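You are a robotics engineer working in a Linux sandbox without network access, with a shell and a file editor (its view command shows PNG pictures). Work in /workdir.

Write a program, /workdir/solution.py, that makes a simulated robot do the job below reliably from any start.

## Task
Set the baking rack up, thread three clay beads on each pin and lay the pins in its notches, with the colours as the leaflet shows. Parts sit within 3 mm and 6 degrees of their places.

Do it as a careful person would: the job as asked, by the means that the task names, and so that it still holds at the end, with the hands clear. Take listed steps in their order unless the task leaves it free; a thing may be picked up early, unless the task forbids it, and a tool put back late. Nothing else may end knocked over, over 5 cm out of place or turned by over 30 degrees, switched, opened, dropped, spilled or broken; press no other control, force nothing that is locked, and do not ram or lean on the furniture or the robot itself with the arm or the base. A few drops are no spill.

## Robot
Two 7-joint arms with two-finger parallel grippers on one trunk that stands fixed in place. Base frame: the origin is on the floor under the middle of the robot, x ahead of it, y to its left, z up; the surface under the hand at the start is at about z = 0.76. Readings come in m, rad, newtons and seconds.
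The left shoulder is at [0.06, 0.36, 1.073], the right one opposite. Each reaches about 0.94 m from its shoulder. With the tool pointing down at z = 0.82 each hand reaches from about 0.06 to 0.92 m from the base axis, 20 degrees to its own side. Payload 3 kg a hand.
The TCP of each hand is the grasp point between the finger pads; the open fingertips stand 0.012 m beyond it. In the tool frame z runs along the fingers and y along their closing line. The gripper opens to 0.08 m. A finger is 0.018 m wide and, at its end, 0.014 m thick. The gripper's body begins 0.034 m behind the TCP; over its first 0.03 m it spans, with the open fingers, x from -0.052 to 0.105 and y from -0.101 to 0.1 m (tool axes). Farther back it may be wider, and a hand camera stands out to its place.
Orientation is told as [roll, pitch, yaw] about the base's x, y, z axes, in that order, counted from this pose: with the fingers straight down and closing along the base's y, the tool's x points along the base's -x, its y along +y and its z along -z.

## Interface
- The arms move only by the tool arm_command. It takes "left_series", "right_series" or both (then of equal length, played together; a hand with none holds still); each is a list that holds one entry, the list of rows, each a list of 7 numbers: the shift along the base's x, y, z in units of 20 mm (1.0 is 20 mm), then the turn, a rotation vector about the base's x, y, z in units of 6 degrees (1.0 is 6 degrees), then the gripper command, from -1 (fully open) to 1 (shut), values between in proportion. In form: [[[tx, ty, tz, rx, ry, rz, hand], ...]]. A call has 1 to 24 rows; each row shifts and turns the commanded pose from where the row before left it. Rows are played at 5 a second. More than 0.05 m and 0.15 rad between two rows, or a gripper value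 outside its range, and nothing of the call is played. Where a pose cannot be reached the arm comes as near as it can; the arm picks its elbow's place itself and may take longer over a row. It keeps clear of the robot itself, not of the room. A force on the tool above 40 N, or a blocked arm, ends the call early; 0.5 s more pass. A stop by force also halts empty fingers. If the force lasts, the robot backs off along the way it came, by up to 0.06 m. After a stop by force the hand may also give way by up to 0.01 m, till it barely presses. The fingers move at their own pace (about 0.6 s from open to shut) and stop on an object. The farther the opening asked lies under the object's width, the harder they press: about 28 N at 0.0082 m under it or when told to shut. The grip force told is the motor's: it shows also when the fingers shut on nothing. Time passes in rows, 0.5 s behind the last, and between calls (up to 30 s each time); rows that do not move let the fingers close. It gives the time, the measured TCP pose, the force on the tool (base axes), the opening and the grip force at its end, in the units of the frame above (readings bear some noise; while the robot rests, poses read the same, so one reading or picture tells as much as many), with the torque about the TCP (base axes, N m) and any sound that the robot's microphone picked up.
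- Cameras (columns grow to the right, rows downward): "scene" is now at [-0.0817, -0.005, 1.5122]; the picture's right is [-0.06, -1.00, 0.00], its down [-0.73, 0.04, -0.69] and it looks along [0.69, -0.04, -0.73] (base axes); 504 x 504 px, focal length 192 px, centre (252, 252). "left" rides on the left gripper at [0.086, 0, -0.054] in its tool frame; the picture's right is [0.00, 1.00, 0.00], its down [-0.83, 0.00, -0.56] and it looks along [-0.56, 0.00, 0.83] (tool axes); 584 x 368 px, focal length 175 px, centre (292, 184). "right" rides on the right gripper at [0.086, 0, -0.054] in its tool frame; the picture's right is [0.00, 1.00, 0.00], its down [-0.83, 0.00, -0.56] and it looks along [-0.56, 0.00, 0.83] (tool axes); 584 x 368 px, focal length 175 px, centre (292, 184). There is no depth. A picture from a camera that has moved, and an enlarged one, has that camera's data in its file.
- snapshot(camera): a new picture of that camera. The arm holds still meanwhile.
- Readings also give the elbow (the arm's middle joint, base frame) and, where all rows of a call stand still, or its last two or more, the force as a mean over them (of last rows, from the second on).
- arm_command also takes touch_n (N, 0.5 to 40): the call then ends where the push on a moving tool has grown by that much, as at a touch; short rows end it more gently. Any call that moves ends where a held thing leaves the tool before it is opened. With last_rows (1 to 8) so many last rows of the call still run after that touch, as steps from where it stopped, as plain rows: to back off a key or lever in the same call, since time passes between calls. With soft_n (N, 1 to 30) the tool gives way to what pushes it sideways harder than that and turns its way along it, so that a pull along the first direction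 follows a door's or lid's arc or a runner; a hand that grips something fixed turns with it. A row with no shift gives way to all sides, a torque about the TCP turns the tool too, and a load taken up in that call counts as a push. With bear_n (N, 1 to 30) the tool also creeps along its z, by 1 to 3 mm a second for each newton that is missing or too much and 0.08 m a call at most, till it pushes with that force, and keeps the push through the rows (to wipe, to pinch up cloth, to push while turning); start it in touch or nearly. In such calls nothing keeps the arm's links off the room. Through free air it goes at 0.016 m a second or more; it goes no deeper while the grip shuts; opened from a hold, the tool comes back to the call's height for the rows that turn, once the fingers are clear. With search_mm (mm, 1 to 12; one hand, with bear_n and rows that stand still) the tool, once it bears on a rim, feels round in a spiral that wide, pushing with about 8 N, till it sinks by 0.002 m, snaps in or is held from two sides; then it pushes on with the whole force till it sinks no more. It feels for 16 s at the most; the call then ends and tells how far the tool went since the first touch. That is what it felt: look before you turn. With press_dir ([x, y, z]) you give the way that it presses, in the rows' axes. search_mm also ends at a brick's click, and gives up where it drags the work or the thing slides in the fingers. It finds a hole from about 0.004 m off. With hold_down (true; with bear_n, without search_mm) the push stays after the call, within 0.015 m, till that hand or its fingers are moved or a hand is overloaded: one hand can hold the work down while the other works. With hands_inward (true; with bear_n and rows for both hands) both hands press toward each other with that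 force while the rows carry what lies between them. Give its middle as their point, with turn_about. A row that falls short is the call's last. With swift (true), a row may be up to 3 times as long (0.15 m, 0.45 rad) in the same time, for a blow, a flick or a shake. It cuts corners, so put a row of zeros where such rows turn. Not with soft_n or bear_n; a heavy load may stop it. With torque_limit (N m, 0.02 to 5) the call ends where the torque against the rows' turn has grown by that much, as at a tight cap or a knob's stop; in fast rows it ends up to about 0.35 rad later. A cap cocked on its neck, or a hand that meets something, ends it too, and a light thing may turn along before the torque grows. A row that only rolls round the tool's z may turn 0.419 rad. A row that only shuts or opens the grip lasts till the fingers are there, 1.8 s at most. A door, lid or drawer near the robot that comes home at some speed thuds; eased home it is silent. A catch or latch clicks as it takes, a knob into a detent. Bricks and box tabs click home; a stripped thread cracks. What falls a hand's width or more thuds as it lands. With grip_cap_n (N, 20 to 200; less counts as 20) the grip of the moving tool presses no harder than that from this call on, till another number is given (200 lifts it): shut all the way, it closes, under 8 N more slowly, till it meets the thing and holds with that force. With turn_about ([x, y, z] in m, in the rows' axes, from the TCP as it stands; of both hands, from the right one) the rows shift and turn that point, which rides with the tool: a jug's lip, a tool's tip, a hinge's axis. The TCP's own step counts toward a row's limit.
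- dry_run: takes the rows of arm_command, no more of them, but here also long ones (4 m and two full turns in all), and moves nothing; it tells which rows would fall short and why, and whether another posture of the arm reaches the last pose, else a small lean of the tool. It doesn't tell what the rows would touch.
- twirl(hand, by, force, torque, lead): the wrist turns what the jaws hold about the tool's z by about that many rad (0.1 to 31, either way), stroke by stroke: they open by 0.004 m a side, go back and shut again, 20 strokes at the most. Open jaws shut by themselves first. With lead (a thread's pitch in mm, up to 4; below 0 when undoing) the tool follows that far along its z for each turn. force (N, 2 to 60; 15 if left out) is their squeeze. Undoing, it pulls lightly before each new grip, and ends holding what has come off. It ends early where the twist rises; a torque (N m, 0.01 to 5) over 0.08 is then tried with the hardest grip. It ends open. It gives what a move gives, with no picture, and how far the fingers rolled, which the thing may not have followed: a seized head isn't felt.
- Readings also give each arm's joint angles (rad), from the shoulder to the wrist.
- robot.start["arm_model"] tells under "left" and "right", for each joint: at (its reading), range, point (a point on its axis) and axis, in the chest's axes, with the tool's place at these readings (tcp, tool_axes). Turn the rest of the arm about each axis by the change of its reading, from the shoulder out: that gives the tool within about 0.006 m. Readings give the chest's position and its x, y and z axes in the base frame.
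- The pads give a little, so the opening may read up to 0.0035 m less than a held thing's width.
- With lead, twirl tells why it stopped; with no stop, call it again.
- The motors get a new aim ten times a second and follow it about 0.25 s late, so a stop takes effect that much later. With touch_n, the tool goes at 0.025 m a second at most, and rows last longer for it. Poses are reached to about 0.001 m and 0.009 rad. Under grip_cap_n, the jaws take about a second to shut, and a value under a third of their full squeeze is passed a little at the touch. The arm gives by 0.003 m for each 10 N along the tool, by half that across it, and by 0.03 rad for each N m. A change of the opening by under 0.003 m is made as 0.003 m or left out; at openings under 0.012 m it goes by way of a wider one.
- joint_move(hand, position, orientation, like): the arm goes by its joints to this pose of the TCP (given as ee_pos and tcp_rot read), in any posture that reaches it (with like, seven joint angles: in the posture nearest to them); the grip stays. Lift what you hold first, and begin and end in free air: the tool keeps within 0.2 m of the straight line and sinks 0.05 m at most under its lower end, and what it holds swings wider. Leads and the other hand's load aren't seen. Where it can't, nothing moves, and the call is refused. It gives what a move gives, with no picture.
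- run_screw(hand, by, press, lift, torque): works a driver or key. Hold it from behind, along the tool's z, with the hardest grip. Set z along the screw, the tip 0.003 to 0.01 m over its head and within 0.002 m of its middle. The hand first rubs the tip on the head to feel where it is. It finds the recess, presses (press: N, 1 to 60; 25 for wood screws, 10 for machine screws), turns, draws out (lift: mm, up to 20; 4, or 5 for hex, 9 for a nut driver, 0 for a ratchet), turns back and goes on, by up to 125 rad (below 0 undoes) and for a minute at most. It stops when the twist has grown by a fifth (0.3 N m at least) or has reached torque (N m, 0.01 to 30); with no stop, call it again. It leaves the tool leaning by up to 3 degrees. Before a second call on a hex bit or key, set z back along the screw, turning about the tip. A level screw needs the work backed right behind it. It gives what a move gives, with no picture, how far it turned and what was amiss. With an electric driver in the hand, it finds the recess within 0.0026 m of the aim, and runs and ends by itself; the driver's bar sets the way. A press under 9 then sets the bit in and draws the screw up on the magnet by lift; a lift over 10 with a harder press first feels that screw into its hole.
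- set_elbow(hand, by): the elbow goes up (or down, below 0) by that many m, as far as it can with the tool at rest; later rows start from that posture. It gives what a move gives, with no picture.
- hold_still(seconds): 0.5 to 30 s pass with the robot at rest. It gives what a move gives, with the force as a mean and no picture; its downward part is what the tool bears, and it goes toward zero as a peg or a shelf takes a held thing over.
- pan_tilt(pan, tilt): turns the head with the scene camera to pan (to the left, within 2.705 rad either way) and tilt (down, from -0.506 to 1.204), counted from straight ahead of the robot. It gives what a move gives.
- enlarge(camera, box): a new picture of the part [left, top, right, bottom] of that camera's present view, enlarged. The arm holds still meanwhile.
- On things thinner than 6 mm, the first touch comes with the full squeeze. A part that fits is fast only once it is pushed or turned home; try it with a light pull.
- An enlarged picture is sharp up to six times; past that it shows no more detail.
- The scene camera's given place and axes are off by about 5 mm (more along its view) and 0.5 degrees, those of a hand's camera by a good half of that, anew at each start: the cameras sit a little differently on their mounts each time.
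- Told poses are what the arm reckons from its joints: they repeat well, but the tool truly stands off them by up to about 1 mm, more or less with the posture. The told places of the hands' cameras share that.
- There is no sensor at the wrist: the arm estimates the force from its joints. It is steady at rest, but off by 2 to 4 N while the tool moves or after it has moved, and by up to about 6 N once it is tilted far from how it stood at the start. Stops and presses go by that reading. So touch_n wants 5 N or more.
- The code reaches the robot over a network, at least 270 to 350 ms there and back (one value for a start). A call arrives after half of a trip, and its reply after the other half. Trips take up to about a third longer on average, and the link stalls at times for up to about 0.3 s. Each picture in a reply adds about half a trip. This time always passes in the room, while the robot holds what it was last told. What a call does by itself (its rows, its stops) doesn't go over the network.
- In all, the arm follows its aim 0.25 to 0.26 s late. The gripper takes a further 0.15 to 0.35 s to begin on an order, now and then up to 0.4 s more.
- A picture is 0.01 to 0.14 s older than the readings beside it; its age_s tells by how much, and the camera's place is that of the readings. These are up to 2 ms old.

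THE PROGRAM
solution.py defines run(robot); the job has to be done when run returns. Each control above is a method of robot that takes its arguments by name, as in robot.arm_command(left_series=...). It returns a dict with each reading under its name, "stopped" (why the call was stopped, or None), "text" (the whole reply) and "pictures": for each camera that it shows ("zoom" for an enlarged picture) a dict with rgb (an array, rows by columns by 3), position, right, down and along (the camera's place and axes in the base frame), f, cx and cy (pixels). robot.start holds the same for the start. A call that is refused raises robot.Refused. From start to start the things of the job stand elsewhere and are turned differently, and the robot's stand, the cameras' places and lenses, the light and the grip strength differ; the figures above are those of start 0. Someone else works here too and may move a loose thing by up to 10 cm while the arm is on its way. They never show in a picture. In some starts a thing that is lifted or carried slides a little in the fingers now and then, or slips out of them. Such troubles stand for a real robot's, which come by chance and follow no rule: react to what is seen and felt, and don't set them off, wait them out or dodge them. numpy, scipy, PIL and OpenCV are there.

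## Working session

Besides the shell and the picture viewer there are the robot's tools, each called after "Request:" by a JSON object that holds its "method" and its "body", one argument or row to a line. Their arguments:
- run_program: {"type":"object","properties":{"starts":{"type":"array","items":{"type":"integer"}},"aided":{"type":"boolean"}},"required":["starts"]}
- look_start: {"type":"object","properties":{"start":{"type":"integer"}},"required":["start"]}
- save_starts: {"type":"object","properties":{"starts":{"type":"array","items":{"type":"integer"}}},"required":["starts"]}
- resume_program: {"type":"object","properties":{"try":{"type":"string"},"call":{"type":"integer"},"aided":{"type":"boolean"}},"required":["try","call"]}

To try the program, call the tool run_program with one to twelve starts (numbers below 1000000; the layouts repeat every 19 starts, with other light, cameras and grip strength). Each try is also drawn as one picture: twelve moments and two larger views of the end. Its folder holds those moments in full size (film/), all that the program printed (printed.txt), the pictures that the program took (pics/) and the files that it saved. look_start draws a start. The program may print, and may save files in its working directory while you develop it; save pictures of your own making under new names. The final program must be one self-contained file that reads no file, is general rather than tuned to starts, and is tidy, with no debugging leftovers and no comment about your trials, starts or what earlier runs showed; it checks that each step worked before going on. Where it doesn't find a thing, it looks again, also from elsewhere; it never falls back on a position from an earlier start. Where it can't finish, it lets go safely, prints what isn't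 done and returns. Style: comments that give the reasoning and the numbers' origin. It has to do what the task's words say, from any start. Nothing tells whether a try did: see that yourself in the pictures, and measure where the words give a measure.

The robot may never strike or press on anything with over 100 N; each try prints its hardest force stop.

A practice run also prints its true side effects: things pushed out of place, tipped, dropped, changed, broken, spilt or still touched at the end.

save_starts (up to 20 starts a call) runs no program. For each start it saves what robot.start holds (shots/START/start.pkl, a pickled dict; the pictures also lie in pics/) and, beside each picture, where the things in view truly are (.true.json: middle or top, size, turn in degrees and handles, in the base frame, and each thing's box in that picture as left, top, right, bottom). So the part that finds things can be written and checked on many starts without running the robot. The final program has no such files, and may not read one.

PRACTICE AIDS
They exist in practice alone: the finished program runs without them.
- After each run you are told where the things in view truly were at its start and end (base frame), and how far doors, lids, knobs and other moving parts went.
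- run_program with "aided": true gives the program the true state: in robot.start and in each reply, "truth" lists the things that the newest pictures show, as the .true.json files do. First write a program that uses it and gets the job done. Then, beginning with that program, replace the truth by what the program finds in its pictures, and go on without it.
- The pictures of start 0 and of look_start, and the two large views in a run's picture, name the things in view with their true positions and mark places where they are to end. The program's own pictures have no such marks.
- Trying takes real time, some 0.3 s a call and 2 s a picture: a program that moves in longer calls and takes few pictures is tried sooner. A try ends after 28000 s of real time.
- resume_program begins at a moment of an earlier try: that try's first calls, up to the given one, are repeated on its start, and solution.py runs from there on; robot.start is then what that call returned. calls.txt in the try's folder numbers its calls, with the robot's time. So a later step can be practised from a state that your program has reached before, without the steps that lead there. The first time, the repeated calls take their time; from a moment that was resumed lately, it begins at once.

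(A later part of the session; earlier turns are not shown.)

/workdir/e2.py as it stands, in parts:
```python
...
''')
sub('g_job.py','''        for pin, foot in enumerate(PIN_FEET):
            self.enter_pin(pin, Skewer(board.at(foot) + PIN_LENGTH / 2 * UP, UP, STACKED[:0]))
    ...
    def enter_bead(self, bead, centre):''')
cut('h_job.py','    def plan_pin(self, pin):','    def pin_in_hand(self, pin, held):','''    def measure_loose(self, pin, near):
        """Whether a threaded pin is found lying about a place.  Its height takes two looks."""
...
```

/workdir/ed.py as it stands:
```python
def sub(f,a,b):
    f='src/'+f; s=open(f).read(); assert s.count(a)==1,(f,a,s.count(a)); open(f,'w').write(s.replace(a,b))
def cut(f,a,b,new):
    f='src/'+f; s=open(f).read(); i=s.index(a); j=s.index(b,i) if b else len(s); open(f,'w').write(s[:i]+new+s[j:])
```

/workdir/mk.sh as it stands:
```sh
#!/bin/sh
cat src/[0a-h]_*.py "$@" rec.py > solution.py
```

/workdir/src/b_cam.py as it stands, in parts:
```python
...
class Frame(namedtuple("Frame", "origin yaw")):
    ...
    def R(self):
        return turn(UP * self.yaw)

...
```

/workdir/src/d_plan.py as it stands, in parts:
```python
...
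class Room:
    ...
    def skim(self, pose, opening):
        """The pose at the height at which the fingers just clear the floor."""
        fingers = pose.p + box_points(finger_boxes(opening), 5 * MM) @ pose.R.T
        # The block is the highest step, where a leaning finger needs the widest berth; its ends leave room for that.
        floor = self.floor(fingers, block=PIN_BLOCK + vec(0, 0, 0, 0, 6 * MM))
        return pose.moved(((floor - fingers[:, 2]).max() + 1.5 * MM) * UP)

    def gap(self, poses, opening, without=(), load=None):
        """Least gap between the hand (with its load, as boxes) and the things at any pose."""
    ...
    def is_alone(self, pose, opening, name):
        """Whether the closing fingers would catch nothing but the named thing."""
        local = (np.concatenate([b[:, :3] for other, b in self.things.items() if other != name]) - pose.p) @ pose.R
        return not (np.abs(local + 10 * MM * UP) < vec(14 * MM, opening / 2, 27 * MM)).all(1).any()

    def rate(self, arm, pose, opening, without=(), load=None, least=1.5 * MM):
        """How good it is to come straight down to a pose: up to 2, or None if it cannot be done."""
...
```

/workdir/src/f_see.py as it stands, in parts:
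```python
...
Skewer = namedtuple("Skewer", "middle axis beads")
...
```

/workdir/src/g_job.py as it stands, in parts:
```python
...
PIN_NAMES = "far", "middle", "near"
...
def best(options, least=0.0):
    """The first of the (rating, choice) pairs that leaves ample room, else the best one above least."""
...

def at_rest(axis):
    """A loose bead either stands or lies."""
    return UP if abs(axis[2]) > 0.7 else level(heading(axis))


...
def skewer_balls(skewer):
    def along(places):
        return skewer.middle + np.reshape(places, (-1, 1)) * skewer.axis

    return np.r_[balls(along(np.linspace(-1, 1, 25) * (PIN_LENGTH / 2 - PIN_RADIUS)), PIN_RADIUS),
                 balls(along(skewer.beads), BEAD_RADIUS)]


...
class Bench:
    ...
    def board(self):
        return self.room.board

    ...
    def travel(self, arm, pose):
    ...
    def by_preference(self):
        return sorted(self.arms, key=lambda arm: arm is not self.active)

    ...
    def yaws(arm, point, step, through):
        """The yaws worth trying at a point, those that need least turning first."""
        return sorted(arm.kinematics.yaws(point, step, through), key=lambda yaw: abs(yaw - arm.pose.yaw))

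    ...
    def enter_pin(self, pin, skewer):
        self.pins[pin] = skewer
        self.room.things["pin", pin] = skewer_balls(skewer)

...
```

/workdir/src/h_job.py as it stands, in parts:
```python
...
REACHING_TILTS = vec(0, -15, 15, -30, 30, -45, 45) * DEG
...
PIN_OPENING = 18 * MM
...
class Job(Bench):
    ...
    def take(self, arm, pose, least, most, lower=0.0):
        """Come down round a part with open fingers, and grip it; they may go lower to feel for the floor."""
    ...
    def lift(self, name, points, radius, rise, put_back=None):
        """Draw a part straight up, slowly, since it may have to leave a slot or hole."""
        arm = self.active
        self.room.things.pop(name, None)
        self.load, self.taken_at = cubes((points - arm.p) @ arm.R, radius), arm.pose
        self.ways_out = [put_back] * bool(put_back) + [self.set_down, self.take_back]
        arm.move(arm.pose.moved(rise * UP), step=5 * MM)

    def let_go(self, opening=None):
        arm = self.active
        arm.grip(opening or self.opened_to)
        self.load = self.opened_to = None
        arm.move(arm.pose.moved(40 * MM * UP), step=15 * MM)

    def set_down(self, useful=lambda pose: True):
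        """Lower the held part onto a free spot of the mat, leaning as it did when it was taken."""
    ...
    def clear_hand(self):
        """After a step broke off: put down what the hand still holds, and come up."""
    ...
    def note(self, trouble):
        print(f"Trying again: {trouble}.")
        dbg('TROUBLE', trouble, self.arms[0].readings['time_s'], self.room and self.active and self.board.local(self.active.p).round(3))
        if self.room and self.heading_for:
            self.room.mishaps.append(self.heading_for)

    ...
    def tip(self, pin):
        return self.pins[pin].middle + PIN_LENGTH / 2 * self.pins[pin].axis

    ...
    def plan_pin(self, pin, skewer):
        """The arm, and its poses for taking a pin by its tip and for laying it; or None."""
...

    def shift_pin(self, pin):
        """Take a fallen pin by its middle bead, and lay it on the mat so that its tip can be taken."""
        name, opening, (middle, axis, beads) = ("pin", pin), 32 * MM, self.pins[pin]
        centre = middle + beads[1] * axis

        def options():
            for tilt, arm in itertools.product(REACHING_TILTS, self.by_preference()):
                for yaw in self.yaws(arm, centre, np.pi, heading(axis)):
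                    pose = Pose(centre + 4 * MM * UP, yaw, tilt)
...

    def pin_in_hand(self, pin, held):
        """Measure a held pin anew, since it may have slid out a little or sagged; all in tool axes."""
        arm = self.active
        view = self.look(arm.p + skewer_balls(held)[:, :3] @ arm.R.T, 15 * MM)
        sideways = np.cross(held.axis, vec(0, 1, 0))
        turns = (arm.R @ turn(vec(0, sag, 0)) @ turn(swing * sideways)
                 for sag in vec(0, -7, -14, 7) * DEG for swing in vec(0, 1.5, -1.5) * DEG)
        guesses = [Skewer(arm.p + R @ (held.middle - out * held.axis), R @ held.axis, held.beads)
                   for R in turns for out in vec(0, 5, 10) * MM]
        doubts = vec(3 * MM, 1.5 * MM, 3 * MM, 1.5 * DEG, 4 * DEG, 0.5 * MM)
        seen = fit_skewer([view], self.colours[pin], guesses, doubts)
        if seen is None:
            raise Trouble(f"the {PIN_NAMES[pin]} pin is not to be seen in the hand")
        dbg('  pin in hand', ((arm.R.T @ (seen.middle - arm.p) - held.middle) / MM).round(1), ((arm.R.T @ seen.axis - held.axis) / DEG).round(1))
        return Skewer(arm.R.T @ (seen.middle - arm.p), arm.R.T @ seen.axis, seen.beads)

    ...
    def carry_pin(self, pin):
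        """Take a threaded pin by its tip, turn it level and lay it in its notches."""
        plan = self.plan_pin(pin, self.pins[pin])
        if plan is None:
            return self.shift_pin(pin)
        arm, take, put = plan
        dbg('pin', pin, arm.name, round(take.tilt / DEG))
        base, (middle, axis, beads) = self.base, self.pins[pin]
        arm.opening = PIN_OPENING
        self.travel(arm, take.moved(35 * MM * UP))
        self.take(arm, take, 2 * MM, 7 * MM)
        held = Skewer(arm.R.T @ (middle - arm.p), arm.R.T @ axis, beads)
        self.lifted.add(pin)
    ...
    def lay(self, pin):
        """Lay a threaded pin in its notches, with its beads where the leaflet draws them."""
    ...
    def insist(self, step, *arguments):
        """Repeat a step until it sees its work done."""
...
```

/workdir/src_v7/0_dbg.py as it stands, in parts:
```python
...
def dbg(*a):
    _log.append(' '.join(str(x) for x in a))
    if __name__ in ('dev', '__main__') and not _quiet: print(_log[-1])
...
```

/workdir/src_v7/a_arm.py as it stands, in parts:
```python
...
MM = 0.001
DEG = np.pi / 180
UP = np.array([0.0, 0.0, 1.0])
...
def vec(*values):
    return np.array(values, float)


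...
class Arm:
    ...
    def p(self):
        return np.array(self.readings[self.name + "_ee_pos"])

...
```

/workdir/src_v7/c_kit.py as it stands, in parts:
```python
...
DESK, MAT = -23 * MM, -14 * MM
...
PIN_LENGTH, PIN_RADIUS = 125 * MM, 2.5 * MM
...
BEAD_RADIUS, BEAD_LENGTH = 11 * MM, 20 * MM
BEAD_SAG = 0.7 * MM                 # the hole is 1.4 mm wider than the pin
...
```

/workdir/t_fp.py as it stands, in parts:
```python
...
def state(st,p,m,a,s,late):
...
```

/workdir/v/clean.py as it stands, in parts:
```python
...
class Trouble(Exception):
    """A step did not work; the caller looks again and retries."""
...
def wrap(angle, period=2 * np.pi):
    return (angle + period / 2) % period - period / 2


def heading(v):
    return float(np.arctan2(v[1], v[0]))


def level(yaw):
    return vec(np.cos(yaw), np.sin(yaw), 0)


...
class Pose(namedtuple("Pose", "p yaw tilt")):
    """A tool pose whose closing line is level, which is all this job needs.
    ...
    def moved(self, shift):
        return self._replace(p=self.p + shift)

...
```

```bash
cd /workdir && cat > t_fp2.py <<'E'
from t_fp import *
def opts(j,pin,swings=(0,20,-20)):
    name,(middle,axis,beads)=('pin',pin),j.pins[pin]
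    holds=[(beads[1],32,1),(beads[0],32,.9),(beads[2],32,.9),(-PIN_LENGTH/2+10*MM,18,.7)]
    for swing,(along,opening,worth) in itertools.product(swings,holds):
        centre=middle+along*axis
        for tilt,arm in itertools.product(REACHING_TILTS,j.by_preference()):
            for yaw in j.yaws(arm,centre,np.pi,heading(axis)+swing*DEG):
                pose=Pose(centre+3*MM*UP,yaw,tilt)
                rise=max(j.room.skim(pose,opening*MM).p[2]-pose.p[2],0)
                pose=pose.moved(rise*UP)
                if rise<5*MM and j.room.is_alone(pose,opening*MM,name):
                    r=j.room.rate(arm,pose,opening*MM,[name])
                    yield r and r*worth*(1-abs(swing)/100),(round(along/MM),opening,swing,round(tilt/DEG),arm.name[0],float(round(rise/MM,1)),r and round(r,2))
for c in C:
    for late in (0,1):
        j=state(*c,late); p=c[1]; t=time.time()
        print(c[:2],late,best(opts(j,p)),best(opts(j,p,(0,20,-20,40,-40))),round(time.time()-t,1))
E
time python3 t_fp2.py
```

```text
(120, 0) 0 (-20, 32, 0, 0, 'r', 4.1, 1.33) (-20, 32, 0, 0, 'r', 4.1, 1.33) 1.3
(120, 0) 1 (-20, 32, -20, 0, 'l', 4.1, 1.22) (-20, 32, -40, 0, 'l', 0.0, 1.74) 1.1
(120, 1) 0 (-52, 18, 20, 45, 'l', 3.4, 1.87) (-52, 18, 20, 45, 'l', 3.4, 1.87) 0.8
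(120, 1) 1 (-52, 18, 0, 0, 'r', 2.5, 2) (-52, 18, 0, 0, 'r', 2.5, 2) 1.0
(121, 1) 0 None (-1, 32, -40, -15, 'l', 1.6, 1.6) 1.2
(121, 1) 1 None (-52, 18, -40, 0, 'l', 4.4, 2.0) 1.2
(124, 0) 0 (3, 32, -20, 0, 'l', 3.5, 1.6) (3, 32, -20, 0, 'l', 3.5, 1.6) 1.0
(124, 0) 1 (24, 32, -20, 30, 'l', 4.4, 1.93) (24, 32, -20, 30, 'l', 4.4, 1.93) 1.1
(126, 0) 0 None (22, 32, 40, 15, 'r', 2.4, 1.89) 0.9
(126, 0) 1 (-18, 32, -20, 30, 'l', 3.4, 1.32) (22, 32, 40, 15, 'r', 2.4, 1.89) 0.9
(127, 2) 0 (-52, 18, 0, 0, 'l', 0.5, 2) (-52, 18, 0, 0, 'l', 0.5, 2) 1.7
(127, 2) 1 (-52, 18, 0, 0, 'l', 0.5, 2) (-52, 18, 0, 0, 'l', 0.5, 2) 1.7
(128, 0) 0 (-23, 32, 0, 0, 'l', 0.0, 1.56) (-23, 32, 0, 0, 'l', 0.0, 1.56) 1.6
(128, 0) 1 (-23, 32, 0, 0, 'l', 0.0, 1.56) (-23, 32, 0, 0, 'l', 0.0, 1.56) 1.2
(128, 2) 0 None (0, 32, -40, 0, 'l', 0.0, 2) 0.6
(128, 2) 1 None (0, 32, -40, 0, 'l', 0.0, 2) 0.6
(136, 0) 0 None None 1.1
(136, 0) 1 (-22, 32, -20, 30, 'l', 3.8, 1.48) (-2, 32, -40, 30, 'l', 3.4, 1.86) 1.3
(129, 1) 0 (-52, 18, 0, -15, 'l', 0.0, 1.92) (-52, 18, 0, -15, 'l', 0.0, 1.92) 2.1
(129, 1) 1 (-52, 18, 0, -15, 'l', 0.0, 1.92) (-52, 18, 0, -15, 'l', 0.0, 1.92) 2.4
real	0m25.826s
user	0m24.959s
sys	0m0.086s
```

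```bash
cd /workdir && python3 - <<'E'
from ed import *
cut('h_job.py','    def shift_pin(self, pin):','    def pin_in_hand(self, pin, held):','''    def plan_shift(self, pin):
        """The arm, its opening and its pose for taking a fallen pin, and whether that is by the foot; or None."""
        name, skewer = ("pin", pin), self.pins[pin]
        middle, axis, beads = skewer
        # Where it is held, and the slopes (as sines) at which neither the beads nor the pin slide away.
        holds = [(beads[1], -0.2, 0.5), (beads[0], -0.2, 0.5), (beads[2], -1, 0.5), (12 * MM - PIN_LENGTH / 2, -0.2, 1)]
        holds = [along for along, lowest, highest in holds if lowest < axis[2] < highest]
        # Up to 20 degrees askew, the pads on one bead miss its neighbours.
        swings = vec(0, 20, -20) * DEG

        def options():
            for swing, along, tilt, arm in itertools.product(swings, holds, REACHING_TILTS, self.by_preference()):
                point, by_foot = middle + along * axis + 3 * MM * UP, along not in beads
                opening = PIN_OPENING if by_foot else 32 * MM
                worth = (1 if by_foot == is_crowded(skewer) else 0.5) * (1 - abs(swing) / 2)
                for yaw in self.yaws(arm, point, np.pi, heading(axis) + swing):
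                    rise = max(self.room.skim(Pose(point, yaw, tilt), opening).p[2] - point[2], 0)
                    pose = Pose(point + rise * UP, yaw, tilt)
                    if rise < 5 * MM and self.room.gap([pose], opening) > 0 and self.room.is_alone(pose, opening, name):
                        rating = self.room.rate(arm, pose, opening, [name])
                        yield rating and rating * worth, (arm, opening, pose, by_foot)

        return best(options())

    def shift_pin(self, pin):
        """Lay a fallen pin on the mat so that its tip can be taken."""
        plan = self.plan_shift(pin)
        if plan is None:
            raise Trouble(f"no hand can get at the {PIN_NAMES[pin]} pin")
        arm, arm.opening, take, by_foot = plan
        middle, axis, beads = skewer = self.pins[pin]
        dbg('shift pin', pin, arm.name, round(take.tilt / DEG), round((take.p - middle) @ axis / MM), round(wrap(take.yaw - heading(axis), np.pi) / DEG))
        self.travel(arm, take.moved(45 * MM * UP))
        self.take(arm, take, 2 * MM, 26 * MM)
        held = Skewer(arm.R.T @ (middle - arm.p), arm.R.T @ axis, beads)
        self.lift(("pin", pin), skewer_balls(skewer)[:, :3], BEAD_RADIUS, 30 * MM)
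        if by_foot and is_crowded(skewer):
            # With the tip well up, the beads slide back against the collar.
            nod = np.sign(axis @ level(take.yaw)) * (np.arcsin(axis[2]) - 50 * DEG)
            self.travel(arm, Pose(take.p + 0.15 * UP, take.yaw, take.tilt + nod))

        def flat(pose):
            place = vec(*(pose.p + pose.R @ held.middle)[:2], self.board.origin[2] + MAT + BEAD_RADIUS - BEAD_SAG)
            return Skewer(place, level(heading(pose.R @ held.axis)), beads)

        self.set_down(lambda pose: self.plan_pin(pin, flat(pose)) is not None)
        self.enter_pin(pin, flat(arm.pose))
        self.let_go()

''')
sub('h_job.py','''        plan = self.plan_pin(pin, self.pins[pin])
        if plan is None:
            return self.shift_pin(pin)''','''        plan = None if is_crowded(self.pins[pin]) else self.plan_pin(pin, self.pins[pin])
        if plan is None:
            return self.shift_pin(pin)''')
sub('g_job.py','''def at_rest(axis):''','''def is_crowded(skewer):
    """Whether the beads have slid so far along their pin that the fingers find no room at its tip."""
    return PIN_LENGTH / 2 - skewer.beads[-1] - BEAD_LENGTH / 2 < 20 * MM


def at_rest(axis):''')
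E
cat > t_fp3.py <<'E'
from t_fp import *
for c in C+[(121,0,(-58,21,23),(.62,.53,.59),(1,0,26)),(122,1,(-27,-15,36),(.82,.19,-.55),(0,28,28))]:
    for late in (0,1):
        j=state(*c,late); p=c[1]; t=time.time(); r=j.plan_shift(p); m,a,b=j.pins[p]
        print(c[:2],late,r and (r[0].name,round(r[2].tilt/DEG),round((r[2].p-m)@a/MM),round(wrap(r[2].yaw-heading(a),np.pi)/DEG),r[3]),round(time.time()-t,1))
E
python3 t_fp3.py; cat x_prec.py; grep -h "pin in hand" runs/047_start13[0-5]/dbg.txt | head -20
```

```text
(120, 0) 0 ('right', 0, -17, 0, False) 0.5
(120, 0) 1 ('left', 0, -17, -20, False) 0.5
(120, 1) 0 ('left', 45, -50, 20, True) 0.3
(120, 1) 1 ('left', 0, -50, 0, True) 0.0
(121, 1) 0 None 0.5
(121, 1) 1 None 0.5
(124, 0) 0 ('left', 0, 3, -20, False) 0.3
(124, 0) 1 ('left', 30, 24, -20, False) 0.3
(126, 0) 0 None 0.2
(126, 0) 1 None 0.2
(127, 2) 0 ('left', 0, -50, 0, True) 0.6
(127, 2) 1 ('left', 0, -50, 0, True) 0.6
(128, 0) 0 ('left', 0, -22, 0, False) 0.6
(128, 0) 1 ('right', 0, -22, 20, False) 0.6
(128, 2) 0 None 0.2
(128, 2) 1 None 0.2
(136, 0) 0 None 0.5
(136, 0) 1 ('left', 45, 19, -20, False) 0.6
(129, 1) 0 ('left', -15, -50, 0, True) 1.0
(129, 1) 1 ('left', -15, -50, 0, True) 1.4
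(121, 0) 0 None 0.1
(121, 0) 1 ('right', 0, -47, -20, True) 0.1
(122, 1) 0 None 0.2
(122, 1) 1 None 0.2

def _dropper(job, robot, rng):
    hover = job.hover
    def drop(base, pose, rise):
        job.hover = hover
        arm = job.active
        poses = arm.path(job.room.route(arm, pose.moved(rise * UP), job.load), 40 * MM) + [pose.moved(rise * UP)] * 4
        k = int(rng.integers(0, len(poses) - 2))
        if k > 20:
            arm.play(poses[:k - 20]); poses = poses[k - 20:]; k = 20
        rows = np.array(arm.rows(poses[:k + 3])[arm.name + '_series'][0]); rows[k:, 6] = 0.6
        arm.readings.update(robot.arm_command(**{arm.name + '_series': [rows.tolist()]}))
        arm.opening = 16 * MM; arm.resync()
        arm.move(arm.pose.moved(40 * MM * UP))
        dbg('DROP', k, len(poses), 'call', len(robot.log), (job.board.local(arm.p) / MM).round(), round(arm.pose.tilt / DEG))
        arm.grip(0.0)
    job.hover = drop
def _toppler(job, rng):
    pick = job.pick_bead
    def topple(bead, grasp, centre, axis):
        job.pick_bead = pick
        held = pick(bead, grasp, centre, axis)
        arm = job.active
        for tilt in (70, -65):
            poses = [Pose(centre + 8 * MM * UP, yaw, tilt * DEG) for yaw in rng.permutation(job.yaws(arm, centre, 15 * DEG, 0))]
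            pose = best((job.room.rate(arm, p, 34 * MM), p) for p in poses)
            if pose: break
        if pose is None or axis[2] < .5: return held
        job.travel(arm, pose.moved(20 * MM * UP)); arm.move(pose); job.let_go(34 * MM)
        dbg('TOPPLE', bead.name)
        raise Trouble('toppled')
    job.pick_bead = topple
def run(robot):
    job = Job(robot)
    rng = np.random.default_rng(int(abs(robot.start['pictures']['scene']['position'][0])*1e6))
    for step in job.calibrate, job.find_kit, job.read_colours, job.survey:
        job.insist(step)
    for side in range(2):
        job.insist(job.mount_side, side)
    topple = rng.permutation(9)[:3]
    note = job.note; job.note = lambda t: (sys.stdout.__setattr__('x', 0) if 0 else None, _mute(note, t))
    for k, bead in enumerate(job.beads):
        if k in topple: _toppler(job, rng)
        job.insist(job.thread, bead)
    out = []
    for n, pin in enumerate((0, 1, 2, 0, 1)):
        if n < 3: _dropper(job, robot, rng)
        elif out[pin] != 'ok': continue
        try: job.insist(job.lay, pin); out.append('ok')
        except Trouble as t: out.append('FAIL')
        dbg('RESULT', pin, out[-1])
    print(out)
    job.insist(job.withdraw)
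import sys, io, contextlib
def _mute(f, t):
    with contextlib.redirect_stdout(io.StringIO()): f(t)
  pin in hand [-1.5  0.6  1.3] [-0.8 -0.2  0.8]
  pin in hand [-0.6  0.2  1.8] [-0.6  0.2  0.6]
  pin in hand [ 0.8 -0.2  0.1] [-0.4  0.4  0.4]
  pin in hand [-3.5  0.5  3.8] [ 1.8 -0.3 -1.7]
  pin in hand [-0.8  0.5  1.5] [-0.5 -0.2  0.5]
  pin in hand [-2.8 -0.3  0.4] [-0.7 -0.1  0.7]
  pin in hand [-2.1  0.   0.8] [-0.5 -0.4  0.5]
  pin in hand [ 0.6 -0.4  0.2] [ 0.1 -0.1 -0.1]
  pin in hand [ 0.5 -0.4  0.7] [-0.   0.3  0. ]
  pin in hand [-0.4 -0.   0.3] [-1.1 -0.4  1.1]
  pin in hand [-0.8  0.1  0.9] [-1.5 -0.2  1.6]
  pin in hand [-0.1  0.  -0. ] [-0.4  0.4  0.6]
  pin in hand [-0.8 -0.1  0.9] [-0.8  0.3  0.8]
  pin in hand [-0.4  0.2  1.5] [-1.3 -0.1  1.4]
  pin in hand [-0.5  0.1  1.4] [-1.3 -0.3  1.3]
  pin in hand [-1.  -0.3  0.2] [-0.3  0.2  0.3]
  pin in hand [-1.3 -0.1  0.6] [-0.9 -0.4  0.9]
  pin in hand [-0.7 -0.4 -0.4] [-0.6  0.6  0.8]
  pin in hand [1.6 0.7 1.9] [-0.9 -0.9  0.9]
  pin in hand [6.9 0.4 9.6] [ 1.  -0.8 -1.4]
```

```bash
cd /workdir && python3 - <<'E'
from ed import *
sub('h_job.py','''        # Up to 20 degrees askew, the pads on one bead miss its neighbours.
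        swings = vec(0, 20, -20) * DEG

        def options():
            for swing, along, tilt, arm in itertools.product(swings, holds, REACHING_TILTS, self.by_preference()):
                point, by_foot = middle + along * axis + 3 * MM * UP, along not in beads
                opening = PIN_OPENING if by_foot else 32 * MM
''','''        # From 20 degrees askew on, the fingers have to open wider, and they turn the pin as they close.
        swings = vec(0, 20, -20, 40, -40) * DEG

        def options():
            for swing, along, tilt, arm in itertools.product(swings, holds, REACHING_TILTS, self.by_preference()):
                point, by_foot = middle + along * axis + 3 * MM * UP, along not in beads
                opening = (PIN_OPENING if by_foot else 32 * MM) + 16 * MM * (abs(swing) > 30 * DEG)
''')
sub('h_job.py','(1 - abs(swing) / 2)','(1 - 0.7 * abs(swing))')
E
python3 t_fp3.py
```

```text
(120, 0) 0 ('right', 0, -17, 0, False) 1.1
(120, 0) 1 ('left', -15, -19, -40, False) 1.0
(120, 1) 0 ('left', 45, -50, 20, True) 0.5
(120, 1) 1 ('left', 0, -50, 0, True) 0.0
(121, 1) 0 ('left', -15, 1, -40, False) 0.9
(121, 1) 1 None 0.7
(124, 0) 0 ('left', 0, 3, -20, False) 0.6
(124, 0) 1 ('left', 30, 24, -20, False) 0.7
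(126, 0) 0 ('left', 0, -18, -40, False) 0.5
(126, 0) 1 ('left', 0, -18, -40, False) 0.6
(127, 2) 0 ('left', 0, -50, 0, True) 1.1
(127, 2) 1 ('left', 0, -50, 0, True) 1.0
(128, 0) 0 ('left', 0, -22, 0, False) 1.1
(128, 0) 1 ('left', 0, -22, 0, False) 1.0
(128, 2) 0 ('left', 0, 0, -40, False) 0.5
(128, 2) 1 ('left', 0, 0, -40, False) 0.5
(136, 0) 0 None 0.8
(136, 0) 1 ('left', -30, -22, -40, False) 1.0
(129, 1) 0 ('left', -15, -50, 0, True) 1.5
(129, 1) 1 ('left', -15, -50, 0, True) 1.7
(121, 0) 0 None 0.1
(121, 0) 1 ('right', 0, -47, -20, True) 0.1
(122, 1) 0 None 0.3
(122, 1) 1 None 0.3
```

```bash
cd /workdir && python3 - <<'E'
s=open('x_prec.py').read()
s=s.replace("topple = rng.permutation(9)[:3]","topple = []")
s=s.replace("k = int(rng.integers(0, len(poses) - 2))","k = int(rng.integers(0, int(0.65 * len(poses))))")
s=s.replace("""enumerate((0, 1, 2, 0, 1))""","enumerate((0, 1, 2, 0, 1, 2))").replace("        elif out[pin] != 'ok': continue\n","")
s=s.replace("""        try: job.insist(job.lay, pin)""","""        try: _insist(job, pin)""")
s+='''
def _insist(job, pin):
    job.room.mishaps.clear(); stuck = 0
    for _ in range(14):
        try:
            job.clear_hand()
            if job.lay(pin): return
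        except (Trouble, job.robot.Refused) as t:
            job.note(t)
            stuck += 'no hand can get' in str(t) or 'not to be found' in str(t)
            if stuck > 2: break
    raise Trouble('fail')
'''
open('x_prec.py','w').write(s)
E
./mk.sh x_prec.py
```

```text
(no output)
```

Request:
{"method": "run_program", "body": {
  "starts": [142,143,144,145,146,147,148,149],
  "aided": true
}}

```text
start 142: the program ran to its end; ended at 1480 s after 846 calls; force stops 0; side effects: none; picture: runs/048_start142/film.png
truly, at the start (base frame, m): notched rack side middle [0.585, 0.665, 0.797], turned -90.0 degrees; notched rack side middle [0.585, 0.625, 0.797], turned -90.0 degrees; bead pin middle [0.52, 0.55, 0.835], turned -90.0 degrees; clay bead middle [0.568, 0.096, 0.77], turned 139.0 degrees; clay bead middle [0.407, 0.309, 0.77], turned 12.0 degrees; clay bead middle [0.474, 0.463, 0.779], turned 159.0 degrees; bead pin middle [0.585, 0.55, 0.835], turned -90.0 degrees; clay bead middle [0.655, 0.241, 0.779], turned 10.0 degrees; clay bead middle [0.67, 0.096, 0.77], turned 161.0 degrees; clay bead middle [0.471, 0.132, 0.779], turned -102.0 degrees; bead pin middle [0.65, 0.55, 0.835], turned -90.0 degrees; clay bead middle [0.454, 0.181, 0.779], turned 63.0 degrees; clay bead middle [0.766, 0.144, 0.77], turned 150.0 degrees; clay bead middle [0.408, 0.239, 0.77], turned 119.0 degrees; bead board middle [0.57, 0.41, 0.775], turned -90.0 degrees; baking rack base middle [0.61, 0.41, 0.776], turned -90.0 degrees
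truly, at the end (base frame, m): notched rack side middle [0.61, 0.448, 0.797], turned -90.0 degrees; notched rack side middle [0.61, 0.371, 0.797], turned -90.0 degrees; bead pin middle [0.57, 0.409, 0.809], turned 0.0 degrees; clay bead middle [0.65, 0.43, 0.809], turned -180.0 degrees; clay bead middle [0.65, 0.41, 0.809], turned -180.0 degrees; clay bead middle [0.65, 0.388, 0.809], turned 0.0 degrees; bead pin middle [0.601, 0.496, 0.781], turned 111.0 degrees; clay bead middle [0.62, 0.506, 0.779], turned 108.0 degrees; clay bead middle [0.602, 0.496, 0.78], turned -62.0 degrees; clay bead middle [0.584, 0.487, 0.781], turned -56.0 degrees; bead pin middle [0.65, 0.408, 0.809], turned 0.0 degrees; clay bead middle [0.57, 0.43, 0.809], turned -180.0 degrees; clay bead middle [0.57, 0.409, 0.809], turned -180.0 degrees; clay bead middle [0.57, 0.389, 0.809], turned 180.0 degrees
['ok', 'FAIL', 'ok', 'ok', 'FAIL', 'ok']

start 143: the program ran to its end; ended at 1894 s after 996 calls; force stops 0; side effects: none; picture: runs/048_start143/film.png
truly, at the start (base frame, m): notched rack side middle [0.585, 0.315, 0.797], turned -90.0 degrees; notched rack side middle [0.585, 0.275, 0.797], turned -90.0 degrees; bead pin middle [0.52, 0.2, 0.835], turned -90.0 degrees; clay bead middle [0.449, -0.071, 0.779], turned 25.0 degrees; clay bead middle [0.616, -0.231, 0.779], turned 174.0 degrees; clay bead middle [0.428, 0.142, 0.779], turned -118.0 degrees; bead pin middle [0.585, 0.2, 0.835], turned -90.0 degrees; clay bead middle [0.425, 0.093, 0.779], turned 162.0 degrees; clay bead middle [0.473, -0.017, 0.779], turned -140.0 degrees; bead pin middle [0.65, 0.2, 0.835], turned -90.0 degrees; clay bead middle [0.56, -0.225, 0.779], turned -141.0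 degrees; clay bead middle [0.487, 0.115, 0.779], turned 55.0 degrees; clay bead middle [0.733, -0.21, 0.77], turned 90.0 degrees; baking rack base middle [0.61, 0.06, 0.776], turned -90.0 degrees; bead rack leaflet middle [0.848, 0.073, 0.893], turned -91.0 degrees; bead board middle [0.57, 0.06, 0.775], turned -90.0 degrees
truly, at the end (base frame, m): notched rack side middle [0.61, 0.099, 0.797], turned -90.0 degrees; notched rack side middle [0.61, 0.021, 0.797], turned -90.0 degrees; bead pin middle [0.57, 0.059, 0.809], turned 0.0 degrees; clay bead middle [0.651, 0.081, 0.809], turned 180.0 degrees; clay bead middle [0.651, 0.061, 0.809], turned -1.0 degrees; clay bead middle [0.651, 0.04, 0.809], turned 0.0 degrees; bead pin middle [0.61, 0.06, 0.809], turned 179.0 degrees; clay bead middle [0.611, 0.081, 0.809], turned 179.0 degrees; clay bead middle [0.61, 0.061, 0.809], turned 179.0 degrees; clay bead middle [0.61, 0.041, 0.809], turned -1.0 degrees; bead pin middle [0.651, 0.059, 0.809], turned 180.0 degrees; clay bead middle [0.57, 0.08, 0.809], turned -180.0 degrees; clay bead middle [0.571, 0.06, 0.809], turned -180.0 degrees; clay bead middle [0.57, 0.04, 0.809], turned 0.0 degrees
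['ok', 'ok', 'ok', 'ok', 'ok', 'ok']

start 144: the program ran to its end; ended at 1849 s after 986 calls; force stops 0; side effects: none; picture: runs/048_start144/film.png
truly, at the start (base frame, m): notched rack side middle [0.813, 0.127, 0.797], turned -135.0 degrees; notched rack side middle [0.785, 0.099, 0.797], turned -135.0 degrees; bead pin middle [0.686, 0.092, 0.835], turned -135.0 degrees; clay bead middle [0.34, -0.169, 0.779], turned 42.0 degrees; clay bead middle [0.713, 0.012, 0.779], turned 113.0 degrees; clay bead middle [0.479, 0.001, 0.779], turned -80.0 degrees; bead pin middle [0.732, 0.046, 0.835], turned -135.0 degrees; clay bead middle [0.437, -0.202, 0.779], turned -152.0 degrees; clay bead middle [0.45, -0.035, 0.779], turned -160.0 degrees; clay bead middle [0.386, -0.076, 0.779], turned 134.0 degrees; clay bead middle [0.373, -0.119, 0.779], turned -2.0 degrees; clay bead middle [0.438, -0.26, 0.779], turned -132.0 degrees; clay bead middle [0.54, 0.044, 0.779], turned -20.0 degrees; bead board middle [0.622, -0.042, 0.775], turned -135.0 degrees; baking rack base middle [0.651, -0.071, 0.776], turned -135.0 degrees; burnt clay offcut middle [0.611, -0.506, 0.764], turned -83.0 degrees
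truly, at the end (base frame, m): notched rack side middle [0.677, -0.043, 0.797], turned -135.0 degrees; notched rack side middle [0.623, -0.098, 0.797], turned -135.0 degrees; bead pin middle [0.621, -0.043, 0.809], turned -45.0 degrees; clay bead middle [0.693, -0.085, 0.809], turned -45.0 degrees; clay bead middle [0.679, -0.099, 0.809], turned -45.0 degrees; clay bead middle [0.663, -0.115, 0.809], turned -45.0 degrees; bead pin middle [0.713, -0.007, 0.778], turned 30.0 degrees; clay bead middle [0.704, 0.011, 0.779], turned -154.0 degrees; clay bead middle [0.713, -0.007, 0.779], turned -155.0 degrees; clay bead middle [0.725, -0.028, 0.779], turned 25.0 degrees; clay bead middle [0.636, -0.028, 0.809], turned 135.0 degrees; clay bead middle [0.622, -0.042, 0.809], turned 135.0 degrees; clay bead middle [0.607, -0.057, 0.809], turned -45.0 degrees; kitchen scale tare button middle [0.445, -0.876, 0.929], slid to -0.0 (shut 0.0, open 0.002)
truly, parts that move: kitchen scale tare button slides from 0 (shut) to 2 (open) mm: -0 at the start, -0 to -0 on the way, -0 at the end
['ok', 'FAIL', 'ok', 'ok', 'FAIL', 'ok']

start 145: the program ran to its end; ended at 2543 s after 1315 calls; force stops 0; side effects: none; picture: runs/048_start145/film.png
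truly, at the start (base frame, m): notched rack side middle [0.813, 0.198, 0.797], turned -135.0 degrees; notched rack side middle [0.785, 0.17, 0.797], turned -135.0 degrees; bead pin middle [0.686, 0.163, 0.835], turned -135.0 degrees; clay bead middle [0.634, 0.129, 0.779], turned -115.0 degrees; bead pin middle [0.732, 0.117, 0.835], turned -135.0 degrees; clay bead middle [0.474, 0.03, 0.779], turned 104.0 degrees; clay bead middle [0.559, 0.121, 0.779], turned -108.0 degrees; bead pin middle [0.778, 0.071, 0.835], turned -135.0 degrees; clay bead middle [0.424, 0.019, 0.779], turned -159.0 degrees; clay bead middle [0.491, -0.025, 0.779], turned -154.0 degrees; baking rack base middle [0.651, 0.0, 0.776], turned -135.0 degrees; bead board middle [0.622, 0.028, 0.775], turned -135.0 degrees; bead rack leaflet middle [0.873, -0.12, 0.893], turned -133.0 degrees; burnt clay offcut middle [0.651, -0.424, 0.766], turned -135.0 degrees; burnt clay offcut middle [0.611, -0.435, 0.764], turned -83.0 degrees; burnt clay offcut middle [0.601, -0.473, 0.766], turned -35.0 degrees
truly, at the end (base frame, m): notched rack side middle [0.678, 0.026, 0.797], turned -134.0 degrees; notched rack side middle [0.625, -0.03, 0.797], turned -134.0 degrees; bead pin middle [0.623, 0.026, 0.809], turned -44.0 degrees; clay bead middle [0.695, -0.014, 0.809], turned 136.0 degrees; clay bead middle [0.68, -0.029, 0.809], turned -44.0 degrees; clay bead middle [0.666, -0.044, 0.809], turned -44.0 degrees; bead pin middle [0.651, -0.002, 0.809], turned 136.0 degrees; clay bead middle [0.665, 0.013, 0.809], turned 136.0 degrees; clay bead middle [0.651, -0.002, 0.809], turned 136.0 degrees; clay bead middle [0.637, -0.016, 0.809], turned -45.0 degrees; bead pin middle [0.68, -0.03, 0.809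], turned -44.0 degrees; clay bead middle [0.637, 0.04, 0.809], turned 136.0 degrees; clay bead middle [0.623, 0.026, 0.809], turned -44.0 degrees; clay bead middle [0.609, 0.012, 0.809], turned 136.0 degrees; kitchen scale tare button middle [0.445, -0.805, 0.929], slid to -0.0 (shut 0.0, open 0.002)
truly, parts that move: kitchen scale tare button slides from 0 (shut) to 2 (open) mm: -0 at the start, -0 to -0 on the way, -0 at the end
['FAIL', 'ok', 'ok', 'ok', 'ok', 'ok']

start 146: the program ran to its end; ended at 2879 s after 1433 calls; force stops 0; side effects: bead purple on the floor; bead pink on the floor; bead orange on the floor; bead pin2 on the floor; picture: runs/048_start146/film.png
truly, at the start (base frame, m): notched rack side middle [0.884, 0.198, 0.797], turned -135.0 degrees; notched rack side middle [0.856, 0.17, 0.797], turned -135.0 degrees; bead pin middle [0.757, 0.163, 0.835], turned -135.0 degrees; clay bead middle [0.791, 0.079, 0.779], turned -135.0 degrees; clay bead middle [0.609, 0.056, 0.779], turned 86.0 degrees; clay bead middle [0.617, -0.163, 0.779], turned 58.0 degrees; bead pin middle [0.803, 0.117, 0.835], turned -135.0 degrees; clay bead middle [0.631, -0.042, 0.779], turned 135.0 degrees; clay bead middle [0.574, 0.174, 0.77], turned -154.0 degrees; clay bead middle [0.528, -0.097, 0.779], turned 168.0 degrees; bead pin middle [0.849, 0.071, 0.835], turned -135.0 degrees; clay bead middle [0.588, -0.235, 0.779], turned -62.0 degrees; clay bead middle [0.548, -0.152, 0.779], turned -85.0 degrees; clay bead middle [0.437, -0.034, 0.779], turned -172.0 degrees; bead rack leaflet middle [0.868, -0.192, 0.893], turned -135.0 degrees; burnt clay offcut middle [0.682, -0.435, 0.764], turned -83.0 degrees
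truly, at the end (base frame, m): notched rack side middle [0.749, 0.027, 0.797], turned -135.0 degrees; notched rack side middle [0.694, -0.027, 0.797], turned -135.0 degrees; bead pin middle [0.693, 0.028, 0.809], turned -45.0 degrees; clay bead middle [0.413, 0.085, 0.01], turned 124.0 degrees; clay bead middle [0.479, 0.124, 0.01], turned 129.0 degrees; clay bead middle [0.493, 0.15, 0.01], turned -30.0 degrees; bead pin middle [0.79, 0.054, 0.778], turned -144.0 degrees; clay bead middle [0.777, 0.072, 0.779], turned -143.0 degrees; clay bead middle [0.79, 0.055, 0.779], turned -142.0 degrees; clay bead middle [0.802, 0.037, 0.779], turned 36.0 degrees; bead pin middle [0.436, 0.092, 0.008], turned -54.0 degrees; clay bead middle [0.708, 0.042, 0.809], turned 135.0 degrees; clay bead middle [0.693, 0.028, 0.809], turned -46.0 degrees; clay bead middle [0.679, 0.015, 0.809], turned -45.0 degrees
['FAIL', 'FAIL', 'ok', 'FAIL', 'FAIL', 'ok']

start 147: the program ran to its end; ended at 2651 s after 1276 calls; force stops 0; side effects: bead purple on the floor; bead orange on the floor; bead pin2 on the floor; picture: runs/048_start147/film.png
truly, at the start (base frame, m): notched rack side middle [0.884, 0.198, 0.797], turned -135.0 degrees; notched rack side middle [0.856, 0.17, 0.797], turned -135.0 degrees; bead pin middle [0.757, 0.163, 0.835], turned -135.0 degrees; clay bead middle [0.584, -0.031, 0.779], turned -99.0 degrees; clay bead middle [0.662, 0.119, 0.779], turned 61.0 degrees; clay bead middle [0.636, 0.154, 0.779], turned 48.0 degrees; bead pin middle [0.803, 0.117, 0.835], turned -135.0 degrees; clay bead middle [0.678, 0.171, 0.779], turned -17.0 degrees; clay bead middle [0.466, -0.228, 0.77], turned -7.0 degrees; clay bead middle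 [0.458, -0.115, 0.779], turned -146.0 degrees; bead pin middle [0.849, 0.071, 0.835], turned -135.0 degrees; clay bead middle [0.542, 0.032, 0.779], turned -120.0 degrees; clay bead middle [0.619, 0.048, 0.779], turned 180.0 degrees; clay bead middle [0.504, -0.278, 0.77], turned 95.0 degrees; bead rack leaflet middle [0.893, -0.165, 0.893], turned -134.0 degrees; baking rack base middle [0.721, 0.0, 0.776], turned -135.0 degrees
truly, at the end (base frame, m): notched rack side middle [0.749, 0.027, 0.797], turned -135.0 degrees; notched rack side middle [0.694, -0.027, 0.797], turned -135.0 degrees; bead pin middle [0.694, 0.028, 0.809], turned 135.0 degrees; clay bead middle [0.523, 0.126, 0.037], turned 138.0 degrees; clay bead middle [0.53, 0.123, 0.056], turned -177.0 degrees; clay bead middle [0.496, 0.298, 0.01], turned 108.0 degrees; bead pin middle [0.721, 0.0, 0.809], turned 135.0 degrees; clay bead middle [0.735, 0.014, 0.809], turned -45.0 degrees; clay bead middle [0.721, -0.001, 0.809], turned 135.0 degrees; clay bead middle [0.707, -0.015, 0.809], turned 135.0 degrees; bead pin middle [0.53, 0.123, 0.058], turned 18.0 degrees; clay bead middle [0.708, 0.042, 0.809], turned -45.0 degrees; clay bead middle [0.693, 0.028, 0.809], turned 135.0 degrees; clay bead middle [0.679, 0.014, 0.809], turned 132.0 degrees
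['FAIL', 'ok', 'ok', 'FAIL', 'ok', 'ok']

start 148: the program ran to its end; ended at 4041 s after 2089 calls; force stops 0; side effects: none; picture: runs/048_start148/film.png
truly, at the start (base frame, m): notched rack side middle [0.635, 0.265, 0.797], turned -90.0 degrees; notched rack side middle [0.635, 0.225, 0.797], turned -90.0 degrees; bead pin middle [0.57, 0.15, 0.835], turned -90.0 degrees; clay bead middle [0.509, 0.039, 0.779], turned 156.0 degrees; clay bead middle [0.635, -0.218, 0.779], turned -15.0 degrees; clay bead middle [0.716, -0.265, 0.779], turned 29.0 degrees; bead pin middle [0.635, 0.15, 0.835], turned -90.0 degrees; clay bead middle [0.458, -0.155, 0.77], turned 7.0 degrees; clay bead middle [0.51, -0.275, 0.779], turned -24.0 degrees; clay bead middle [0.455, -0.276, 0.77], turned 91.0 degrees; bead pin middle [0.7, 0.15, 0.835], turned -90.0 degrees; clay bead middle [0.705, -0.203, 0.779], turned 61.0 degrees; clay bead middle [0.657, -0.107, 0.779], turned 172.0 degrees; clay bead middle [0.576, -0.098, 0.779], turned -43.0 degrees; baking rack base middle [0.66, 0.01, 0.776], turned -90.0 degrees; bead board middle [0.62, 0.01, 0.775], turned -90.0 degrees
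truly, at the end (base frame, m): notched rack side middle [0.658, 0.048, 0.797], turned -90.0 degrees; notched rack side middle [0.658, -0.028, 0.797], turned -90.0 degrees; bead pin middle [0.617, 0.041, 0.808], turned -8.0 degrees; clay bead middle [0.555, -0.008, 0.779], turned -179.0 degrees; clay bead middle [0.556, -0.042, 0.779], turned -179.0 degrees; clay bead middle [0.556, -0.069, 0.779], turned 180.0 degrees; bead pin middle [0.658, 0.01, 0.809], turned -180.0 degrees; clay bead middle [0.657, 0.03, 0.809], turned -180.0 degrees; clay bead middle [0.658, 0.01, 0.809], turned -180.0 degrees; clay bead middle [0.658, -0.01, 0.809], turned 14.0 degrees; bead pin middle [0.555, -0.016, 0.778], turned -179.0 degrees; clay bead middle [0.619, 0.062, 0.815], turned 158.0 degrees; clay bead middle [0.616, 0.023, 0.801], turned -176.0 degrees; clay bead middle [0.614, 0.004, 0.794], turned 0.0 degrees
truly, parts that move: cat's head turns from -20 (shut) to 20 (open) degrees: -0 at the start, -0 to -0 on the way, -0 at the end
['FAIL', 'ok', 'FAIL', 'FAIL', 'ok', 'FAIL']

start 149: the program ran to its end; ended at 3085 s after 1506 calls; force stops 0; side effects: bead purple on the floor; bead pink on the floor; bead orange on the floor; bead pin2 on the floor; picture: runs/048_start149/film.png
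truly, at the start (base frame, m): notched rack side middle [0.884, 0.198, 0.797], turned -135.0 degrees; notched rack side middle [0.856, 0.17, 0.797], turned -135.0 degrees; bead pin middle [0.757, 0.163, 0.835], turned -135.0 degrees; clay bead middle [0.659, 0.185, 0.779], turned 115.0 degrees; clay bead middle [0.587, -0.011, 0.779], turned 37.0 degrees; clay bead middle [0.542, -0.037, 0.779], turned 60.0 degrees; bead pin middle [0.803, 0.117, 0.835], turned -135.0 degrees; clay bead middle [0.631, 0.052, 0.779], turned 36.0 degrees; clay bead middle [0.419, -0.141, 0.77], turned 58.0 degrees; clay bead middle [0.586, 0.097, 0.779], turned 122.0 degrees; bead pin middle [0.849, 0.071, 0.835], turned -135.0 degrees; clay bead middle [0.514, -0.135, 0.779], turned -5.0 degrees; clay bead middle [0.541, -0.32, 0.77], turned 120.0 degrees; clay bead middle [0.613, 0.152, 0.779], turned -22.0 degrees; baking rack base middle [0.721, 0.0, 0.776], turned -135.0 degrees; bead board middle [0.693, 0.028, 0.775], turned -135.0 degrees
truly, at the end (base frame, m): notched rack side middle [0.749, 0.027, 0.797], turned -135.0 degrees; notched rack side middle [0.694, -0.027, 0.797], turned -135.0 degrees; bead pin middle [0.693, 0.028, 0.809], turned 134.0 degrees; clay bead middle [0.446, 0.102, 0.01], turned 162.0 degrees; clay bead middle [0.44, 0.083, 0.01], turned 162.0 degrees; clay bead middle [0.431, 0.056, 0.01], turned -19.0 degrees; bead pin middle [0.743, 0.022, 0.808], turned 155.0 degrees; clay bead middle [0.759, 0.036, 0.813], turned 166.0 degrees; clay bead middle [0.717, -0.003, 0.798], turned -53.0 degrees; clay bead middle [0.702, -0.016, 0.794], turned -52.0 degrees; bead pin middle [0.44, 0.082, 0.009], turned -18.0 degrees; clay bead middle [0.709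, 0.044, 0.809], turned -46.0 degrees; clay bead middle [0.694, 0.029, 0.809], turned 135.0 degrees; clay bead middle [0.68, 0.014, 0.809], turned -46.0 degrees
['FAIL', 'FAIL', 'ok', 'FAIL', 'FAIL', 'ok']
```

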